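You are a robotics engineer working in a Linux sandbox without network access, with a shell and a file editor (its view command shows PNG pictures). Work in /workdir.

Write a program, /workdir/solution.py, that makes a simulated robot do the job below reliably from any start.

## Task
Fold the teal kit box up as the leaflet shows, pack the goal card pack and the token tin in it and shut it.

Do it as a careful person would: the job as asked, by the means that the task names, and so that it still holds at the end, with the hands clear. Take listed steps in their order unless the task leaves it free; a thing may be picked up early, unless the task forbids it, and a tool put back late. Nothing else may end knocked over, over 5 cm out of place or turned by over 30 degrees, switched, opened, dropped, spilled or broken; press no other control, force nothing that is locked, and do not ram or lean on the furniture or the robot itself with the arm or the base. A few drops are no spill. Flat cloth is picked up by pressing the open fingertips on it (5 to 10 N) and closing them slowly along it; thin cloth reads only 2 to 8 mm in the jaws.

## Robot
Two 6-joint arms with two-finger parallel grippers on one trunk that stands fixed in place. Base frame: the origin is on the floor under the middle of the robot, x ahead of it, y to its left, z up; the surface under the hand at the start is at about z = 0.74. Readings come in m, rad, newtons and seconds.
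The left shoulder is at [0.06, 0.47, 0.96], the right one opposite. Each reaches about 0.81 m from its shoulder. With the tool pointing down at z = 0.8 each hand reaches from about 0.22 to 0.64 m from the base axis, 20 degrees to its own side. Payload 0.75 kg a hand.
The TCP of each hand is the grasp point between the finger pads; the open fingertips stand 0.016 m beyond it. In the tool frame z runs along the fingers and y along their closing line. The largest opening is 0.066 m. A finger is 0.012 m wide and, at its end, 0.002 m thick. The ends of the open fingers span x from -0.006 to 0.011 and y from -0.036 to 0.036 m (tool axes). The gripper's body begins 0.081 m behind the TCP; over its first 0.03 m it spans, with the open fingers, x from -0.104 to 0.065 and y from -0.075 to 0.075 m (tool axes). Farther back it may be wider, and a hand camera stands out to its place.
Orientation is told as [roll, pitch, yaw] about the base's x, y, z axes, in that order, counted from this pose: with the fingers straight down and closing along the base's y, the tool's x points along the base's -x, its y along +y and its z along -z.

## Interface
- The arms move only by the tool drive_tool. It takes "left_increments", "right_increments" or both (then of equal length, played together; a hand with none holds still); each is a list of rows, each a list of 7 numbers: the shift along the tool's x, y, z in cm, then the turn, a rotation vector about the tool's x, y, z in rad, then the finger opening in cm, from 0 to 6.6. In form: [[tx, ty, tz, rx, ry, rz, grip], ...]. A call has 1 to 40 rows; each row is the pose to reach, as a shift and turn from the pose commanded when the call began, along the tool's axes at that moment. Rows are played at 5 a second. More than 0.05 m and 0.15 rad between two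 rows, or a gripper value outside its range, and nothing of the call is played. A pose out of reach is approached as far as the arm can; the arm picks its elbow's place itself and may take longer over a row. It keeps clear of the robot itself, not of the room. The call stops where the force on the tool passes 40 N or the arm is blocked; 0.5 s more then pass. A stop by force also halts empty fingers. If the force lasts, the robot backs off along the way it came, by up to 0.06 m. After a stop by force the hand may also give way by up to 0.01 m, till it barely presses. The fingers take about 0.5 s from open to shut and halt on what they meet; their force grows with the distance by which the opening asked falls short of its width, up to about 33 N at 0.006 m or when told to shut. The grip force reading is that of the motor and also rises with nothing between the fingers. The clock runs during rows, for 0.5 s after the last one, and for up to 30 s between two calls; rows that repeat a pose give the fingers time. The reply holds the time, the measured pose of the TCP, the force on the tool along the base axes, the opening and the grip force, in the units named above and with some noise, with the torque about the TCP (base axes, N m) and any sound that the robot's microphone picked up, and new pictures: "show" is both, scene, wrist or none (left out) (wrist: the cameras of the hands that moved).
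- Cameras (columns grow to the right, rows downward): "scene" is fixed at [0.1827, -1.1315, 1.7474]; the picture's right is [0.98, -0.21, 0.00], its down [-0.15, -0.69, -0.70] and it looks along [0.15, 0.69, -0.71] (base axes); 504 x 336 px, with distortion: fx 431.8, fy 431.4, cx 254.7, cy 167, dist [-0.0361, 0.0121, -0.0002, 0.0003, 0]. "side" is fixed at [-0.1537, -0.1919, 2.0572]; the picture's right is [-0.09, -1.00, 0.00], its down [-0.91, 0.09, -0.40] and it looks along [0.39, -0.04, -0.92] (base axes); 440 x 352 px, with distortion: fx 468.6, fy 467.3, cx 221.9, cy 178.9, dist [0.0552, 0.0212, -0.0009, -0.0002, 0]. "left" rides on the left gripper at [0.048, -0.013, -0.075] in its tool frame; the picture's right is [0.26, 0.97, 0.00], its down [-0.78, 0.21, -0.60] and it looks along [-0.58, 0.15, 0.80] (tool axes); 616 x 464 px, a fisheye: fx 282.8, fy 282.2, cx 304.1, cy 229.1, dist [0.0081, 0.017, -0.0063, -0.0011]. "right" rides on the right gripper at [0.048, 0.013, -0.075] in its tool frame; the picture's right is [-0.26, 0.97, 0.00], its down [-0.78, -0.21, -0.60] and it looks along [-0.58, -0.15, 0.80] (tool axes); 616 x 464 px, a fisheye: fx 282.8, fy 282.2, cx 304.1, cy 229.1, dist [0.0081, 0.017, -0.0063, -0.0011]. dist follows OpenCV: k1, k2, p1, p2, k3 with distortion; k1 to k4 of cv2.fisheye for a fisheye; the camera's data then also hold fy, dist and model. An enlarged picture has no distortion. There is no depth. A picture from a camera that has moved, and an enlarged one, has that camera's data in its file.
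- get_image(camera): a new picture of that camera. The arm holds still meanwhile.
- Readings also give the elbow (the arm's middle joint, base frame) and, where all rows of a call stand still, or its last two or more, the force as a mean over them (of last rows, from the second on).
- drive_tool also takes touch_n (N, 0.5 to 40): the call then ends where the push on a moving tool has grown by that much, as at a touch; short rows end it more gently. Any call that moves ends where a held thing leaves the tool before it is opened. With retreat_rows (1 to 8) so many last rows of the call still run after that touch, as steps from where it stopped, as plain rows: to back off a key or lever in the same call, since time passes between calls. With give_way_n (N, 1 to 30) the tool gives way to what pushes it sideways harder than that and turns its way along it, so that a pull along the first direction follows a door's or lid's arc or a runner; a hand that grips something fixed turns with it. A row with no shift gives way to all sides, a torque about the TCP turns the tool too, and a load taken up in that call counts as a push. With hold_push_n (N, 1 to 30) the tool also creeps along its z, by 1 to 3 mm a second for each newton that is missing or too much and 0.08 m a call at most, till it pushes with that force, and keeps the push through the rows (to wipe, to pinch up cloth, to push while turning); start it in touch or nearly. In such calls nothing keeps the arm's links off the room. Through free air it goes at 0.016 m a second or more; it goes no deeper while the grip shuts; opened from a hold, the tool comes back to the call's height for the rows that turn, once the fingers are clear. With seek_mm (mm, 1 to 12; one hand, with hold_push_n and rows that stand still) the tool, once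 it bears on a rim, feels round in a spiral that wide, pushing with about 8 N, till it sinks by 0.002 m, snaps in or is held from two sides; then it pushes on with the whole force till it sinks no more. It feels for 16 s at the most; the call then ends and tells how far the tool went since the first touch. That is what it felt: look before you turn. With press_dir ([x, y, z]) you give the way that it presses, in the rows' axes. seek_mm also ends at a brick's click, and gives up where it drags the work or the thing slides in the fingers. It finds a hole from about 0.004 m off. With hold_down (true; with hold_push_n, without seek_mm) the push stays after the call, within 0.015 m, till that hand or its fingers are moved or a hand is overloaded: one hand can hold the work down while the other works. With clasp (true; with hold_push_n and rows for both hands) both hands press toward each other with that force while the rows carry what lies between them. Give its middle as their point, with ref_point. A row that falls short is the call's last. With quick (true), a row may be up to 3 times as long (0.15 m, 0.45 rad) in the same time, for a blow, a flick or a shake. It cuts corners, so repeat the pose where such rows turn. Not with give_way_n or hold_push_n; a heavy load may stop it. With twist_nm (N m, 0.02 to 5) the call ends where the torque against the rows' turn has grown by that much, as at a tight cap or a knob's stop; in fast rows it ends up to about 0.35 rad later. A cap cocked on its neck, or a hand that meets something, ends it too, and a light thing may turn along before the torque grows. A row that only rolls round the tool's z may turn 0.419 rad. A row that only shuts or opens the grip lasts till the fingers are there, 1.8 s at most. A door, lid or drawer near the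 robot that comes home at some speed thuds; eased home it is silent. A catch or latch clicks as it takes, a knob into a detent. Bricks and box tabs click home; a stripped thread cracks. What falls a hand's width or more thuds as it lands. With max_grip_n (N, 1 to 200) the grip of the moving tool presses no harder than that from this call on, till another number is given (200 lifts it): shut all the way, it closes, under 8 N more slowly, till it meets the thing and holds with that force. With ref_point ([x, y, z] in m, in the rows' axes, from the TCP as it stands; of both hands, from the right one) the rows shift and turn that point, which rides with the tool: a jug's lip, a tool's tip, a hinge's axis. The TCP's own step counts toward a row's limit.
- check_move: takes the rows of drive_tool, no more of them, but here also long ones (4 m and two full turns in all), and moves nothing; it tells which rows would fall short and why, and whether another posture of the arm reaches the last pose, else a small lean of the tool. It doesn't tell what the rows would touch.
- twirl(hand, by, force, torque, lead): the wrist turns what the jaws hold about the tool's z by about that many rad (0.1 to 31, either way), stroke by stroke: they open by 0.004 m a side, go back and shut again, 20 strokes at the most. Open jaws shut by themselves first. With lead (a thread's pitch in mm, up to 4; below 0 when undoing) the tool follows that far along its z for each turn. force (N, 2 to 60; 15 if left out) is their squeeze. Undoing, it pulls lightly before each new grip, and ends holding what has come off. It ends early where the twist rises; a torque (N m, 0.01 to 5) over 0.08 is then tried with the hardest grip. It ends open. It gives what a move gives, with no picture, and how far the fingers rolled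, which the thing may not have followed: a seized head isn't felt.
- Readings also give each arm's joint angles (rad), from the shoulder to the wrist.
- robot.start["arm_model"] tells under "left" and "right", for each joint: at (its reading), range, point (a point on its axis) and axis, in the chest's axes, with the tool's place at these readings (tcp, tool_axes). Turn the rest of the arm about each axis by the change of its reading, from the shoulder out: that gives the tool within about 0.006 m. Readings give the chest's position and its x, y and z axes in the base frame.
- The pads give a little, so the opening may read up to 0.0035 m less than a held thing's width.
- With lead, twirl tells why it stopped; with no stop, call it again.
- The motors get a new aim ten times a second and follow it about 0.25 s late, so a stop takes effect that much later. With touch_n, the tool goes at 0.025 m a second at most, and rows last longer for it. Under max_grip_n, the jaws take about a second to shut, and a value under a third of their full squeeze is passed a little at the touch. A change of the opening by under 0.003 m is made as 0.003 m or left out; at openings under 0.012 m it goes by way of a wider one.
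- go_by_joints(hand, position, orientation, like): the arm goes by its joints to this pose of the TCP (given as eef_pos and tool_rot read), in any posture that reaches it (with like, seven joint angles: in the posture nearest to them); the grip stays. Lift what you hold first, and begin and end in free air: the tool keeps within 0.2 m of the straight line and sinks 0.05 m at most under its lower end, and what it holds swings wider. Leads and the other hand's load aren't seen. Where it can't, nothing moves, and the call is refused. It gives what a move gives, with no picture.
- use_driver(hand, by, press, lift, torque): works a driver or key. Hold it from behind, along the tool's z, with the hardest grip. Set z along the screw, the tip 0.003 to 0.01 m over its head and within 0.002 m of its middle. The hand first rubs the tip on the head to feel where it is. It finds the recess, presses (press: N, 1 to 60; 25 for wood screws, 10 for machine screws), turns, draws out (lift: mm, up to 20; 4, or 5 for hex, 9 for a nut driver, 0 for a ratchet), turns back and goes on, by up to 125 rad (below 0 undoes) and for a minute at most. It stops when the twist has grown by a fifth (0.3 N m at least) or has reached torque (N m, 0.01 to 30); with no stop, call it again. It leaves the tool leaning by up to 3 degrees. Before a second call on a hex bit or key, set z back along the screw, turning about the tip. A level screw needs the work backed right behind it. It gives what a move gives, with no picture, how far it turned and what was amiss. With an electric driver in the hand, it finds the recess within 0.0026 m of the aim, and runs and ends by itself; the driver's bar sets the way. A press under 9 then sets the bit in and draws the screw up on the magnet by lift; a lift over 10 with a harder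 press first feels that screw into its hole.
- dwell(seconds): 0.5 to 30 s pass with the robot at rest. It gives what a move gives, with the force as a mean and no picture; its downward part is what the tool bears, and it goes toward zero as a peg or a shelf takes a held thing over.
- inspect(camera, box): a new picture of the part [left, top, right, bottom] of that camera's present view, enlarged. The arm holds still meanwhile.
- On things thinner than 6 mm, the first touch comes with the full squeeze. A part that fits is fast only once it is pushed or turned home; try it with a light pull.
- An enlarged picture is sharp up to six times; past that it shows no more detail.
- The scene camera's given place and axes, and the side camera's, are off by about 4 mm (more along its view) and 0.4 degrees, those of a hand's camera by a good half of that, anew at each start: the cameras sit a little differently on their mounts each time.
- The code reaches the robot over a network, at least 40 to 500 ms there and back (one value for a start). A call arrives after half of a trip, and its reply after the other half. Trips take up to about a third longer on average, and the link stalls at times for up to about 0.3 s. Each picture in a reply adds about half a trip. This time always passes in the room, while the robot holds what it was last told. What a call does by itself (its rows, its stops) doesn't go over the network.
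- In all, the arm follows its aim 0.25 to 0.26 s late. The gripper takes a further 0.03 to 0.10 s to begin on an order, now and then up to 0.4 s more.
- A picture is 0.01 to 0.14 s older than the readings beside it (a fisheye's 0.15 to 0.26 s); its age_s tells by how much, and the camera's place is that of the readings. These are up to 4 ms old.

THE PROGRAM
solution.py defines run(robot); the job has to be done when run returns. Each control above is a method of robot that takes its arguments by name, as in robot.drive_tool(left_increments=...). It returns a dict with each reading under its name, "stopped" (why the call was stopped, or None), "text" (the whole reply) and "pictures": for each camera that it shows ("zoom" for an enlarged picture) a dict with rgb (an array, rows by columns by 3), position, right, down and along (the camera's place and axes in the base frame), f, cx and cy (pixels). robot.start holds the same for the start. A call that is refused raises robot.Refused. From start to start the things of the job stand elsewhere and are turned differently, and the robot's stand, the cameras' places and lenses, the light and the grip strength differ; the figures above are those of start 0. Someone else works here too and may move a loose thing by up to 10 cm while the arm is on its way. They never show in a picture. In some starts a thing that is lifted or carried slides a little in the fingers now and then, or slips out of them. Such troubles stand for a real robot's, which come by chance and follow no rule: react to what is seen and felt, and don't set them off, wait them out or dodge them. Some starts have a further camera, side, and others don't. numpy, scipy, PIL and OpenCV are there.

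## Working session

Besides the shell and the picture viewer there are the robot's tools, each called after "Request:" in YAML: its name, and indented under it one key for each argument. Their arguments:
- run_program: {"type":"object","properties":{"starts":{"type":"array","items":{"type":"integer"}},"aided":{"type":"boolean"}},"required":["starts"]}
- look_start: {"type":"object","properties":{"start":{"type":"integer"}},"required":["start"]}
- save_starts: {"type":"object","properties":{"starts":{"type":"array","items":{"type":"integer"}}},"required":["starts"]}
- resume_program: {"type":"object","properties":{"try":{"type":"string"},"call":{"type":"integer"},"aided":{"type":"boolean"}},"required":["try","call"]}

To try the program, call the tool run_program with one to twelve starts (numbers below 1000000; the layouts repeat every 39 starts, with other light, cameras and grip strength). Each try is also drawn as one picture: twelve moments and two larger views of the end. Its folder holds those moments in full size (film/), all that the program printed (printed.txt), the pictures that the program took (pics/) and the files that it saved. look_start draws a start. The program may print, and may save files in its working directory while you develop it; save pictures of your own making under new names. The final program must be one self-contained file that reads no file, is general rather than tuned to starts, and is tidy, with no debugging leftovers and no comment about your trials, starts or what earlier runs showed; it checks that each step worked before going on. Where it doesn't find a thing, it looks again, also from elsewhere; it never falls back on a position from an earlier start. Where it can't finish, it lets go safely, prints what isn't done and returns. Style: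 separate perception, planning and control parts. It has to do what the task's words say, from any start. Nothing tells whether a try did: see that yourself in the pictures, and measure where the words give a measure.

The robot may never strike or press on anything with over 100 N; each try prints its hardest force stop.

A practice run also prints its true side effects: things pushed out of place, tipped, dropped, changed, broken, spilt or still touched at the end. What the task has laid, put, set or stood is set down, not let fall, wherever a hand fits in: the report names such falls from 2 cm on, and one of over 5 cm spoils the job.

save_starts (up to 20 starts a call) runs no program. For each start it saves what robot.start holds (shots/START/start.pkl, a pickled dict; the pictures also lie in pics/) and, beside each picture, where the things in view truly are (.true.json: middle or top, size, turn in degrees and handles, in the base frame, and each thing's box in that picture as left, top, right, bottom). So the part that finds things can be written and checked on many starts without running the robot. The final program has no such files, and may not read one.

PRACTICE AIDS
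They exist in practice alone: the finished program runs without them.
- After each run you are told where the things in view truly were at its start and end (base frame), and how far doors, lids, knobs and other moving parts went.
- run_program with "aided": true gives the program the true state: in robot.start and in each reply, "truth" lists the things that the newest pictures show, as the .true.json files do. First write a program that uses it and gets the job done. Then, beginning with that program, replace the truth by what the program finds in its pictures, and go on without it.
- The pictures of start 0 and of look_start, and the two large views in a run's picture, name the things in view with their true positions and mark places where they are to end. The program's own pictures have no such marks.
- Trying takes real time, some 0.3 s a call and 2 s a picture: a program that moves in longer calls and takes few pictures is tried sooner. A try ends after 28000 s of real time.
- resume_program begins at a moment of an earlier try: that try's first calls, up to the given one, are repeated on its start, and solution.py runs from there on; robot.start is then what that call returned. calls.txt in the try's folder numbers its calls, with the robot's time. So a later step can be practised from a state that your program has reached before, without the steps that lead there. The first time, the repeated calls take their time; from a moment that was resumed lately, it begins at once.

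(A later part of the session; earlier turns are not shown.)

```bash
cd /workdir && cat src/22_tracker.py; cat tools/track.py
```

```text
Fit = namedtuple("Fit", "box spread matched information")


def hidden(points, own, eye, turns, shifts):
    """Which points another panel hides from the eye."""
    covered = np.zeros(len(points), bool)
    for index, (turn, shift) in enumerate(zip(turns, shifts)):
        a, b = (points - shift) @ turn - MID * UP, (eye - shift) @ turn - MID * UP
        crossing = a + (b - a) * (a[:, 2] / (a[:, 2] - b[2] + 1e-9))[:, None]
        covered |= (a[:, 2] * np.sign(b[2]) < -0.5) & (own != index) & (outside_by(index, crossing) < 1)
    return covered


def visible_edges(view, box, samples=EDGE_SAMPLES):
    """Where the picture may step from teal to something else: panel, point, pixel, and normal away from the teal.

    That is at the outline of a face that the camera sees, and on both sides of a brown cut edge that it sees.
    """
    turns, shifts = box.frames()
    samples = samples[np.r_[box.state[3:], 90][samples[:, 5].astype(int)] > 35]
    samples, face = np.vstack([samples, samples]), np.repeat([1, -1], len(samples))[:, None]
    index = samples[:, 0].astype(int)
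    turn, shift = turns[index], shifts[index]
    points = np.einsum("nij,nj->ni", turn[..., :2], samples[:, 1:3]) + MID * (1 + face) * turn[..., 2] + shift
    along = np.einsum("nij,nj->ni", turn[..., :2], samples[:, 3:5])
    sight = (view.place - points) / length(view.place - points)[:, None]
    cut_seen = (samples[:, 5] < 0) & ((sight * np.cross(along, turn[..., 2])).sum(1) > 0.5)
    pixels = view.project(points)
    tangent = view.project(points + along) - pixels
    normal = face * np.c_[-tangent[:, 1], tangent[:, 0]] / (length(tangent)[:, None] + 1e-9)
    keep = (cut_seen | ((sight * face * turn[..., 2]).sum(1) > 0.12)) & (view.read(view.known, pixels) > 0.99)
    keep[keep] = ~hidden(points[keep], index[keep], view.place, turns, shifts)
    return index[keep], points[keep], pixels[keep], normal[keep]


def find_edges(view, pixels, normals, reach):
    """Along each normal, the offset of the nearest step from teal to not teal, and whether there is one."""
    steps = np.arange(-reach - 3, reach + 3.01, 0.5)
    line = pixels[:, None] + steps[None, :, None] * normals[:, None]
    teal, contrast, known = (view.read(image, line) for image in (view.teal, view.contrast, view.known))

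    def shifted(profile, by):
        return profile[:, 6 + by:profile.shape[1] - 6 + by]

    before, middle, after = (shifted(contrast, k - 1) - shifted(contrast, k + 1) for k in (-1, 0, 1))
    inner, outer = shifted(teal, -4), np.minimum(shifted(teal, 3), shifted(teal, 5))
    edge = (middle >= before) & (middle > after) & (inner > 0.25) & (outer < 0.5 * inner - 0.05)
    edge &= (middle > 0.12 * shifted(contrast, -4)) & (shifted(known, 0) > 0.99)
    offset = steps[6:-6] + 0.25 * (before - after) / np.minimum(before - 2 * middle + after, -1e-6)
    best = np.where(edge, np.abs(offset), 1e9).argmin(1)
    rows = np.arange(len(best))
    return offset[rows, best], edge[rows, best]


def fit_box(views, box, spread, reaches, camera_spread=(0.7, 0.003)):
    """Fit the box's state, and small errors of each view's place, to the teal outlines."""
    count = len(box.state)
    prior = np.r_[spread, np.tile(np.repeat(camera_spread, 3), len(views))] ** -2.0
    change, start = np.zeros(len(prior)), box.state
    for reach in reaches:
        turns, _ = box.frames()
        hinge_axes = np.array([turn @ vec(p.outward[1], -p.outward[0], 0)
                               for turn, p in zip(turns[1:], list(PANELS.values())[1:])])
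        pivots = box.points(np.array([(i + 1, *PANELS[name].hinge) for i, name in enumerate(HINGES)]))
        rows, offsets, panels = [], [], []
        for k, view in enumerate(views):
            index, points, pixels, normals = visible_edges(view, box)
            offset, found = find_edges(view, pixels, normals, reach)
            index, points, pixels, normals = index[found], points[found], pixels[found], normals[found]
            slope = np.stack([((view.project(points + e) - pixels) * normals).sum(1) for e in np.eye(3)], 1)
            row = np.zeros((len(points), len(prior)))
            row[:, :2] = slope[:, :2]
            row[:, 2] = (np.cross(UP, points - box.origin) * slope).sum(1) * DEG
            swing = np.cross(hinge_axes, points[:, None] - pivots)
            row[:, 3:count] = (swing * slope[:, None]).sum(2) * CARRIES[index] * DEG
            row[:, count + 6 * k:count + 6 * k + 6] = -np.c_[slope, np.cross(points - view.place, slope)]
            rows.append(row)
            offsets.append(offset[found])
            panels.append(index)
        rows, offsets, panels = np.vstack(rows), np.concatenate(offsets), np.concatenate(panels)
        step, scale = np.zeros(len(prior)), max(0.5, reach / 3)
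        for _ in range(6):
            miss = offsets - rows @ step
            weight = 1 / (1 + (miss / scale) ** 2) ** 2 / (2 * scale) ** 2
            information = rows.T @ (rows * weight[:, None])
            step = np.linalg.solve(information + np.diag(prior), rows.T @ (weight * offsets) - prior * change)
        change += step
        box = Box(start + change[:count])
        for view, (shift, turn) in zip(views, step[count:].reshape(-1, 2, 3)):
            view.place, view.axes = view.place + shift, rotation(turn) @ view.axes
    matched = np.bincount(panels[np.abs(offsets - rows @ step) < 1], minlength=len(NAMES))
    spread = np.sqrt(np.diag(np.linalg.inv(information + np.diag(prior))))[:count]
    return Fit(box, spread, matched, information[count:, count:])


def locate_box(views, box, span, swing, stages=3):
    """Coarse search for the place at which the box covers the most teal and the least table."""
    points = box.to_own(box.points()).astype(np.float32)
    step, turn_step = 18.0, 7.0
    for stage in range(stages):
        grid = np.arange(-(span // step), span // step + 1) * step
        shifts = np.array([(x, y, 0) for x in grid for y in grid], np.float32)
        chosen = points[::3] if stage == 0 else points
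        best = []
        for turn in np.arange(-(swing // turn_step), swing // turn_step + 1) * turn_step:
            cloud = chosen @ about(2, box.state[2] + turn).T + box.origin + shifts[:, None]
            score = sum(view.read(view.cover, view.project(cloud), 0).mean(1) for view in views) / len(views)
            score -= 0.0002 * (length(shifts) + 2 * abs(turn))
            best.append((score.max(), *shifts[score.argmax(), :2], turn))
        box = box.moved(box.place + max(best)[1:])
        span, swing, step, turn_step = 1.5 * step, 1.5 * turn_step, step / 2.5, turn_step / 2.5
    return box


def teal_share(views, box):
    """Of the places where the box should be seen, the share that is teal."""
    cover = np.concatenate([view.read(view.cover, view.project(box.points()), 0) for view in views])
    return (cover > 0).sum() / ((cover != 0).sum() + 1)


def silhouette(view, box):
    """The pixels that the box covers."""
    points, mask = box.outline(), np.zeros(view.teal.shape, np.uint8)
    pixels = np.round(8 * view.project(points)).astype(np.int32)
    for index in range(len(NAMES)):
        outline = pixels[EDGE_SAMPLES[:, 0] == index]
        cv2.fillPoly(mask, [outline], 1, shift=3)
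        cv2.polylines(mask, [outline], True, 1, 2, shift=3)
    return mask > 0


def agreement(views, box, hinges=HINGES):
    """The edges that are found on the panels beyond some hinges, less the area where box and teal differ."""
    moving = CARRIES[:, [HINGES.index(hinge) for hinge in hinges]].any(1)
    edges, score = EDGE_SAMPLES[moving[EDGE_SAMPLES[:, 0].astype(int)]], 0
    for view in views:
        _, _, pixels, normals = visible_edges(view, box, edges)
        offset, found = find_edges(view, pixels, normals, 2.5)
        score += (found / (1 + (offset / 2) ** 2)).sum()
        score -= view.known[silhouette(view, box) != (view.teal > 0.25)].sum() / 40
    return score


def scan_hinge(views, box, hinge, angles, pull=0.0):
    """Set a hinge to the angle that agrees best with the pictures; a pull holds it back."""
    return max((box.folded({hinge: angle}) for angle in angles),
               key=lambda trial: agreement(views, trial, [hinge]) - pull * abs(trial[hinge] - box[hinge]))


def refine_box(views, box, reaches=(4, 3, 2, 2)):
    held = box.held()
    return fit_box(views, box.settled(), np.r_[20, 20, 8, [0.5 if hinge in held else 4 for hinge in HINGES]], reaches).box


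def level_lid(views, box):
    """Measure the lid of a shut box by the angle at which both hands' cameras agree on its print."""
    grid = np.array(list(product([NAMES.index("lid")], np.arange(-70, 71, 2), np.arange(125, 240, 2))))

    def likeness(trial):
        points, prints, counts = trial.points(grid) + MID * UP, np.zeros((2, len(grid))), np.zeros((2, len(grid)))
        for view in views:
            pixels = view.project(points)
            known = view.read(view.known, pixels)
            prints[HANDS.index(view.hand)] += known * view.read(view.teal, pixels)
            counts[HANDS.index(view.hand)] += known
        seen = counts.min(0) > 0.9
        return np.corrcoef(prints[:, seen] / counts[:, seen])[0, 1] if seen.sum() > 500 else 0

    best = max((box.folded({"back wall": 87, "lid": angle}) for angle in range(66, 102)), key=likeness)
    return best if likeness(best) > 0.6 else box


def track_box(views, guess, loose=()):
    """Find the box round a guess. The loose hinges may have any angle, and free folds may have been knocked."""
    expected = box = refine_box(views, locate_box(views, guess, 126, 28), (8, 5, 3))
    for hinge in loose:
        box = scan_hinge(views, box, hinge, np.arange(-8, 141, 4))
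    for hinge in (*FRONT_EARS, *BACK_EARS, *WINGS, "flap"):
        if box[hinge] > 45 and hinge not in (*loose, *box.held()):
            box = scan_hinge(views, box, hinge, box[hinge] + np.arange(-40, 21, 5), 0.5)
    expected, box = refine_box(views, expected), refine_box(views, box)
    box = box if agreement(views, box) > agreement(views, expected) + 5 else expected
    return level_lid(views, box) if box.shut() else box
"""offline tracker check: track.py run [run...]; prints only the errors"""
exec(open('/workdir/tools/lib.py').read())
WATCHED=[h for h in HINGES if "ear" in h or "wing" in h or h=="flap"]
SHORT={'front wall':'fw','wall top':'wt','inner wall':'iw','back wall':'bw','lid':'lid','flap':'flap','far side':'Fs','near side':'Ns','far front ear':'Ffe','near front ear':'Nfe','far back ear':'Fbe','near back ear':'Nbe','far wing':'Fw','near wing':'Nw'}
for r in sys.argv[1:]:
  out=[]; tt=0
  for i,l in enumerate(looks(r)):
    if not l['loose'] and not os.environ.get('ALL'): continue
    g=Box(l["guess"]); g=g.moved(g.place+float(os.environ.get("OFF",0))*vec(70*cos(i*77),70*sin(i*77),14*(-1)**i)); t=time.time(); b=track_box(l["views"](),g,l["loose"]); tt=max(tt,time.time()-t); T=l['true']; d=b.place-l['truebox'].place
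    bad=['%s%s=%d/%d'%('*'*(h in l['loose']),SHORT[h],b[h],T[h]) for h in HINGES if T[h] is not None and abs(T[h]-b[h])>float(os.environ.get('TOL',4.5))]
    if bad or abs(d).max()>7: out.append('%d:%s%s'%(i,d.round() if abs(d).max()>7 else '',' '.join(bad)))
  print(r,"%.1fs"%tt,' | '.join(out),flush=True)
```

```bash
cd /workdir && wc -l src/*.py && cat src/22_tracker.py
```

```text
    86 src/00_head.py
   305 src/10_models.py
    21 src/12_hand.py
    90 src/20_camera.py
   183 src/22_tracker.py
    42 src/24_calib.py
   101 src/26_scene.py
    76 src/30_mover.py
   387 src/32_steps.py
   185 src/33_stages.py
   352 src/34_planner.py
    30 src/36_views.py
   224 src/50_control.py
   255 src/60_job.py
  2337 total
Fit = namedtuple("Fit", "box spread matched information")


def hidden(points, own, eye, turns, shifts):
    """Which points another panel hides from the eye."""
    covered = np.zeros(len(points), bool)
    for index, (turn, shift) in enumerate(zip(turns, shifts)):
        a, b = (points - shift) @ turn - MID * UP, (eye - shift) @ turn - MID * UP
        crossing = a + (b - a) * (a[:, 2] / (a[:, 2] - b[2] + 1e-9))[:, None]
        covered |= (a[:, 2] * np.sign(b[2]) < -0.5) & (own != index) & (outside_by(index, crossing) < 1)
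    return covered


def visible_edges(view, box, samples=EDGE_SAMPLES):
    """Where the picture may step from teal to something else: panel, point, pixel, and normal away from the teal.

    That is at the outline of a face that the camera sees, and on both sides of a brown cut edge that it sees.
    """
    turns, shifts = box.frames()
    samples = samples[np.r_[box.state[3:], 90][samples[:, 5].astype(int)] > 35]
    samples, face = np.vstack([samples, samples]), np.repeat([1, -1], len(samples))[:, None]
    index = samples[:, 0].astype(int)
    turn, shift = turns[index], shifts[index]
    points = np.einsum("nij,nj->ni", turn[..., :2], samples[:, 1:3]) + MID * (1 + face) * turn[..., 2] + shift
    along = np.einsum("nij,nj->ni", turn[..., :2], samples[:, 3:5])
    sight = (view.place - points) / length(view.place - points)[:, None]
    cut_seen = (samples[:, 5] < 0) & ((sight * np.cross(along, turn[..., 2])).sum(1) > 0.5)
    pixels = view.project(points)
    tangent = view.project(points + along) - pixels
    normal = face * np.c_[-tangent[:, 1], tangent[:, 0]] / (length(tangent)[:, None] + 1e-9)
    keep = (cut_seen | ((sight * face * turn[..., 2]).sum(1) > 0.12)) & (view.read(view.known, pixels) > 0.99)
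    keep[keep] = ~hidden(points[keep], index[keep], view.place, turns, shifts)
    return index[keep], points[keep], pixels[keep], normal[keep]


def find_edges(view, pixels, normals, reach):
    """Along each normal, the offset of the nearest step from teal to not teal, and whether there is one."""
    steps = np.arange(-reach - 3, reach + 3.01, 0.5)
    line = pixels[:, None] + steps[None, :, None] * normals[:, None]
    teal, contrast, known = (view.read(image, line) for image in (view.teal, view.contrast, view.known))

    def shifted(profile, by):
        return profile[:, 6 + by:profile.shape[1] - 6 + by]

    before, middle, after = (shifted(contrast, k - 1) - shifted(contrast, k + 1) for k in (-1, 0, 1))
    inner, outer = shifted(teal, -4), np.minimum(shifted(teal, 3), shifted(teal, 5))
    edge = (middle >= before) & (middle > after) & (inner > 0.25) & (outer < 0.5 * inner - 0.05)
    edge &= (middle > 0.12 * shifted(contrast, -4)) & (shifted(known, 0) > 0.99)
    offset = steps[6:-6] + 0.25 * (before - after) / np.minimum(before - 2 * middle + after, -1e-6)
    best = np.where(edge, np.abs(offset), 1e9).argmin(1)
    rows = np.arange(len(best))
    return offset[rows, best], edge[rows, best]


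def fit_box(views, box, spread, reaches, camera_spread=(0.7, 0.003)):
    """Fit the box's state, and small errors of each view's place, to the teal outlines."""
    count = len(box.state)
    prior = np.r_[spread, np.tile(np.repeat(camera_spread, 3), len(views))] ** -2.0
    change, start = np.zeros(len(prior)), box.state
    for reach in reaches:
        turns, _ = box.frames()
        hinge_axes = np.array([turn @ vec(p.outward[1], -p.outward[0], 0)
                               for turn, p in zip(turns[1:], list(PANELS.values())[1:])])
        pivots = box.points(np.array([(i + 1, *PANELS[name].hinge) for i, name in enumerate(HINGES)]))
        rows, offsets, panels = [], [], []
        for k, view in enumerate(views):
            index, points, pixels, normals = visible_edges(view, box)
            offset, found = find_edges(view, pixels, normals, reach)
            index, points, pixels, normals = index[found], points[found], pixels[found], normals[found]
            slope = np.stack([((view.project(points + e) - pixels) * normals).sum(1) for e in np.eye(3)], 1)
            row = np.zeros((len(points), len(prior)))
            row[:, :2] = slope[:, :2]
            row[:, 2] = (np.cross(UP, points - box.origin) * slope).sum(1) * DEG
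            swing = np.cross(hinge_axes, points[:, None] - pivots)
            row[:, 3:count] = (swing * slope[:, None]).sum(2) * CARRIES[index] * DEG
            row[:, count + 6 * k:count + 6 * k + 6] = -np.c_[slope, np.cross(points - view.place, slope)]
            rows.append(row)
            offsets.append(offset[found])
            panels.append(index)
        rows, offsets, panels = np.vstack(rows), np.concatenate(offsets), np.concatenate(panels)
        step, scale = np.zeros(len(prior)), max(0.5, reach / 3)
        for _ in range(6):
            miss = offsets - rows @ step
            weight = 1 / (1 + (miss / scale) ** 2) ** 2 / (2 * scale) ** 2
            information = rows.T @ (rows * weight[:, None])
            step = np.linalg.solve(information + np.diag(prior), rows.T @ (weight * offsets) - prior * change)
        change += step
        box = Box(start + change[:count])
        for view, (shift, turn) in zip(views, step[count:].reshape(-1, 2, 3)):
            view.place, view.axes = view.place + shift, rotation(turn) @ view.axes
    matched = np.bincount(panels[np.abs(offsets - rows @ step) < 1], minlength=len(NAMES))
    spread = np.sqrt(np.diag(np.linalg.inv(information + np.diag(prior))))[:count]
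    return Fit(box, spread, matched, information[count:, count:])


def locate_box(views, box, span, swing, stages=3):
    """Coarse search for the place at which the box covers the most teal and the least table."""
    points = box.to_own(box.points()).astype(np.float32)
    step, turn_step = 18.0, 7.0
    for stage in range(stages):
        grid = np.arange(-(span // step), span // step + 1) * step
        shifts = np.array([(x, y, 0) for x in grid for y in grid], np.float32)
        chosen = points[::3] if stage == 0 else points
        best = []
        for turn in np.arange(-(swing // turn_step), swing // turn_step + 1) * turn_step:
            cloud = chosen @ about(2, box.state[2] + turn).T + box.origin + shifts[:, None]
            score = sum(view.read(view.cover, view.project(cloud), 0).mean(1) for view in views) / len(views)
            score -= 0.0002 * (length(shifts) + 2 * abs(turn))
            best.append((score.max(), *shifts[score.argmax(), :2], turn))
        box = box.moved(box.place + max(best)[1:])
        span, swing, step, turn_step = 1.5 * step, 1.5 * turn_step, step / 2.5, turn_step / 2.5
    return box


def teal_share(views, box):
    """Of the places where the box should be seen, the share that is teal."""
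    cover = np.concatenate([view.read(view.cover, view.project(box.points()), 0) for view in views])
    return (cover > 0).sum() / ((cover != 0).sum() + 1)


def silhouette(view, box):
    """The pixels that the box covers."""
    points, mask = box.outline(), np.zeros(view.teal.shape, np.uint8)
    pixels = np.round(8 * view.project(points)).astype(np.int32)
    for index in range(len(NAMES)):
        outline = pixels[EDGE_SAMPLES[:, 0] == index]
        cv2.fillPoly(mask, [outline], 1, shift=3)
        cv2.polylines(mask, [outline], True, 1, 2, shift=3)
    return mask > 0


def agreement(views, box, hinges=HINGES):
    """The edges that are found on the panels beyond some hinges, less the area where box and teal differ."""
    moving = CARRIES[:, [HINGES.index(hinge) for hinge in hinges]].any(1)
    edges, score = EDGE_SAMPLES[moving[EDGE_SAMPLES[:, 0].astype(int)]], 0
    for view in views:
        _, _, pixels, normals = visible_edges(view, box, edges)
        offset, found = find_edges(view, pixels, normals, 2.5)
        score += (found / (1 + (offset / 2) ** 2)).sum()
        score -= view.known[silhouette(view, box) != (view.teal > 0.25)].sum() / 40
    return score


def scan_hinge(views, box, hinge, angles, pull=0.0):
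    """Set a hinge to the angle that agrees best with the pictures; a pull holds it back."""
    return max((box.folded({hinge: angle}) for angle in angles),
               key=lambda trial: agreement(views, trial, [hinge]) - pull * abs(trial[hinge] - box[hinge]))


def refine_box(views, box, reaches=(4, 3, 2, 2)):
    held = box.held()
    return fit_box(views, box.settled(), np.r_[20, 20, 8, [0.5 if hinge in held else 4 for hinge in HINGES]], reaches).box


def level_lid(views, box):
    """Measure the lid of a shut box by the angle at which both hands' cameras agree on its print."""
    grid = np.array(list(product([NAMES.index("lid")], np.arange(-70, 71, 2), np.arange(125, 240, 2))))

    def likeness(trial):
        points, prints, counts = trial.points(grid) + MID * UP, np.zeros((2, len(grid))), np.zeros((2, len(grid)))
        for view in views:
            pixels = view.project(points)
            known = view.read(view.known, pixels)
            prints[HANDS.index(view.hand)] += known * view.read(view.teal, pixels)
            counts[HANDS.index(view.hand)] += known
        seen = counts.min(0) > 0.9
        return np.corrcoef(prints[:, seen] / counts[:, seen])[0, 1] if seen.sum() > 500 else 0

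    best = max((box.folded({"back wall": 87, "lid": angle}) for angle in range(66, 102)), key=likeness)
    return best if likeness(best) > 0.6 else box


def track_box(views, guess, loose=()):
    """Find the box round a guess. The loose hinges may have any angle, and free folds may have been knocked."""
    expected = box = refine_box(views, locate_box(views, guess, 126, 28), (8, 5, 3))
    for hinge in loose:
        box = scan_hinge(views, box, hinge, np.arange(-8, 141, 4))
    for hinge in (*FRONT_EARS, *BACK_EARS, *WINGS, "flap"):
        if box[hinge] > 45 and hinge not in (*loose, *box.held()):
            box = scan_hinge(views, box, hinge, box[hinge] + np.arange(-40, 21, 5), 0.5)
    expected, box = refine_box(views, expected), refine_box(views, box)
    box = box if agreement(views, box) > agreement(views, expected) + 5 else expected
    return level_lid(views, box) if box.shut() else box
```

```bash
cd /workdir && cat src/60_job.py
```

```text
# ======================================================================================
# The job
# ======================================================================================

class Job:
    """Keeps what is known of the scene and works through the stages, looking after each."""

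    def __init__(self, robot):
        self.calibrations = {hand: Calibration(hand, robot.start) for hand in HANDS}
        self.hands = Hands(robot, self.calibrations, self.check_box)
        self.box, self.room, self.planner = Box(), None, None
        self.things = {thing.name: thing for thing in (PACK, TIN)}
        self.finished, self.doubted = 0, None

    def attempt(self, action, *arguments):
        """Run an action; if it goes wrong, get the hands clear. Tells whether it ran through."""
        try:
            action(*arguments)
            return True
        except Trouble as trouble:
            print(f"Trying again: {trouble}")
            self.hands.back_off()
            return False

    # ---- looking

    def photograph(self, *viewpoints):
        """Take a picture with each hand from each pair of waypoints."""
        pictures = []
        for ways in viewpoints:
            self.hands.work = GROUND
            if not any(self.attempt(partial(self.hands.travel, rest=2, show="wrist", **ways)) for _ in range(ATTEMPTS)):
                raise Trouble("the hands can't get to where they look from")
            pictures += [(hand, self.hands.reply["pictures"][hand]) for hand in ways]
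        return pictures

    def views(self, pictures):
        return [View(picture, self.calibrations[hand]) for hand, picture in pictures]

    def survey(self):
        """Find the blank, calibrate the arms on it, and find the room and the things."""
        for hand in HANDS:
            self.hands.reset(hand)
        for aside_by in (0, 0, 120, -120):
            middle = Box((340, aside_by, 0))
            pictures = self.photograph(lookouts(middle))
            self.box = locate_box(self.views(pictures), middle, 240, 90)
            pictures += self.photograph(*[lookouts(self.box, shift, angles) for shift, angles in SURVEY])
            self.box, agreeing = calibrate(pictures, self.calibrations, self.box)
            self.hands.recalibrated()
            if agreeing > 0.75:
                break
            for calibration in self.calibrations.values():
                calibration.errors = np.zeros_like(calibration.errors)
            self.hands.recalibrated()
        else:
            raise Trouble("the flat box isn't seen clearly")
        for hand, calibration in self.calibrations.items():
            calibration.wood = wood_colour(self.views(pair for pair in pictures if pair[0] == hand), self.box)
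        views = self.views(pictures)
        self.room = find_room(views, self.box)
        self.planner = Planner(self.room)
        self.find_things(views, list(self.things))

    def look(self, guess, loose=()):
        """Measure the box again, and the things as far as they are in view. Returns the views."""
        before, riding = self.box, [thing for thing in self.things.values() if self.packed(thing)]
        for outward in (0, 0, 60, 120):
            views = self.views(self.photograph(nodding(guess, -9, outward), nodding(guess, 9, outward)))
            self.box = track_box(views, guess, loose)
            if teal_share(views, self.box) < 0.65:
                guess = locate_box(views, guess, 240, 90)
            elif length(self.box.place[:2] - guess.place[:2]) > 70:
                guess = self.box
            else:
                break
        else:
            raise Trouble("the box isn't found")
        self.things.update({thing.name: thing.riding(before, self.box) for thing in riding})
        if not self.box.shut():
            for name, thing in self.things.items():
                self.things[name] = find_thing(views, thing, self.box, self.room) or thing
        return views

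    def confirm(self, work, seen_in_place):
        """Break off if something isn't seen in its place, unless a look has just found it there after such a doubt."""
        doubted, self.doubted = self.doubted, None
        if not seen_in_place and (doubted is None or length(doubted - work.place[:2]) > 10):
            self.doubted = work.place[:2]
            raise Trouble(f"the {work.name} may have moved")

    def check_box(self, pictures):
        """Make sure from close above that the box is still in its place."""
        views = self.views(pictures)
        found = locate_box(views, self.box, 108, 14, 2)
        self.confirm(self.box, length(found.place[:2] - self.box.place[:2]) < 15
                     or teal_share(views, found) < teal_share(views, self.box) + 0.1)

    def find_things(self, views, names):
        """Find things, if need be from more and more places."""
        viewpoints = [(-22, 0), (-22, 110), (-9, 220), (12, 60), (12, 170), (-35, 50)]
        for name in names:
            while not (found := find_thing(views, self.things[name], self.box, self.room)):
                if not viewpoints:
                    raise Trouble(f"the {name} isn't found")
                views = views[-2:] + self.views(self.photograph(nodding(self.box, *viewpoints.pop(0))))
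            self.things[name] = found

    def packed(self, thing):
        u, v = np.abs(self.box.to_own(thing.outline())).max(0)[:2]
        return self.box.rolled() and u < 74 and v < 58

    def loose_things(self):
        return [thing for thing in self.things.values() if not self.packed(thing)]

    def others(self, thing):
        return [other for other in self.things.values() if other.name != thing.name]

    # ---- shifting the box and the things

    def hovering(self, work, holds):
        """Waypoints for the hands above their holds; an idle hand keeps out of the way."""
        self.hands.work = work
        return {hand: aside(self.box, hand, work) for hand in HANDS} | {hold.hand: hover(hold) for hold in holds}

    def slide_box(self, place, options=None):
        holds, place = self.planner.box_move(options or holds_on_box(self.box), self.box, place, self.loose_things())

        def action():
            self.hands.approach(**self.hovering(self.box, holds))
            if holds[0].grips:
                tow(self.hands, holds[0], place)
            else:
                slide(self.hands, holds, place)

        before = self.box
        self.look(self.box.moved(place) if self.attempt(action) else self.box)
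        self.planner.learn(holds, before, self.box, place)

    def shift_thing(self, shift):
        """Carry out a planned shift, after a close look at the thing from above."""
        thing, hold = shift.thing, shift.hold

        def action():
            self.hands.travel(rest=2, show="wrist", **self.hovering(thing, [hold]))
            views = self.views([(hold.hand, self.hands.reply["pictures"][hold.hand])])
            seen = find_thing(views, thing, self.box, self.room, 30)
            in_place = seen and length(seen.place[:2] - thing.place[:2]) < 20
            self.confirm(thing, in_place)
            seen = seen if in_place else thing
            turn = 0 if thing.round else wrap(seen.place[2] - thing.place[2], 180)
            self.hands.work = seen = seen.moved((*seen.place[:2], thing.place[2] + turn))
            if hold.grips:
                route = self.planner.route(seen.place, shift.place, self.box, self.others(thing))
                transfer(self.hands, hold, route, shift.base)
            else:
                slide(self.hands, [hold], shift.place)

        self.attempt(action)
        self.find_things(self.look(self.box), [thing.name])
        self.planner.learn([hold], thing, self.things[thing.name], shift.place)

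    def make_room(self, stages):
        """Shift things and the box till the first of the stages can be done."""
        planner = self.planner
        for _ in range(2 * ATTEMPTS):
            things = self.loose_things()
            if planner.margin(stages[0], self.box.place, things) >= ENOUGH:
                return
            thing = planner.in_the_way(stages, self.box, things)
            shift = thing and planner.shift(thing, planner.parking(stages, self.box, thing), self.box, self.others(thing))
            if shift and shift.matters():
                self.shift_thing(shift)
                continue
            place = planner.station(stages, self.box, things)
            if planner.suits(stages[0], self.box.place, things) or (np.abs(place - self.box.place) < (4, 4, 2)).all():
                break
            self.slide_box(place)
        if planner.margin(stages[0], self.box.place, self.loose_things()) <= HOPELESS:
            raise Trouble(f"there is no room to {stages[0].name}")

    # ---- the stages

    def prepare(self, stages):
        """Make good the folds that the first of the stages needs, and get the box into place for it."""
        stage = stages[0]
        for earlier in STAGES:
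            if earlier.hinge in stage.needs and self.box[stage.hinge] < 20 and not earlier.done(self.box, 3):
                self.fold([earlier, *stages])
        self.make_room(stages)
        if stage.step is lock_front and not self.box.rolled():
            # Where the sides lean out, their ears stick up and block the inner wall.
            for s in SIDE_NAME:
                self.slide_box(self.box.place.copy(), pinches_on_side(s))

    def fold(self, stages):
        """Do the first of the stages till it is seen to be done, bending further if it springs back too far."""
        stage, more, clicks = stages[0], 0, self.hands.clicks
        for tries in range(1, ATTEMPTS + 2):
            self.prepare(stages)
            self.hands.work = self.box
            ran = self.attempt(stage.act, self.hands, more)
            self.look(stage.expected(self.box), stage.goals)
            if stage.done(self.box, 2 * max(tries - 2, 0)) and (self.hands.clicks >= clicks + stage.clicks or tries >= 3):
                return
            aim, angle = stage.goals[stage.hinge][1], self.box[stage.hinge]
            if ran and angle > aim - 22:
                more += np.clip((aim - angle) / 0.7, 0, 20)
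        raise Trouble(f"could not {stage.name}")

    def toward_berth(self, thing):
        """The next shift that packing a thing needs: into the box, to a spot where it is easier to take, or of
        what lies in its way in the box."""
        planner = self.planner
        target, gap = planner.berth(thing, self.box, self.others(thing))
        if gap < 3:
            thing, = self.others(thing)
            target, _ = planner.berth(thing, self.box, [])
        scene = target, self.box, self.others(thing)
        shift = planner.packing(thing, *scene)
        if not shift or shift.score < 0:
            nearer = planner.shift(thing, planner.staging(thing, *scene), *scene[1:])
            return nearer if nearer and nearer.matters() else shift
        return shift

    def pack(self, stages):
        for _ in range(5 * ATTEMPTS):
            if not self.loose_things():
                return
            self.make_room(stages)
            shift = next(filter(None, map(self.toward_berth, self.loose_things())), None)
            if not shift:
                break
            self.shift_thing(shift)
        raise Trouble("could not pack the box")

    def work(self):
        if not self.planner:
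            self.survey()
        while self.finished < len(STAGES):
            stages = STAGES[self.finished:]
            (self.fold if stages[0].goals else self.pack)(stages)
            self.planner.failures.clear()
            self.finished += 1


def run(robot):
    job = Job(robot)
    try:
        job.work()
        print("The box is folded, packed and shut.")
    except (Trouble, robot.Refused) as trouble:
        print(f"Giving up: {trouble}. Not done: {', '.join(stage.name for stage in STAGES[job.finished:])}.")
        with suppress(Trouble, robot.Refused):
            job.hands.back_off()
```

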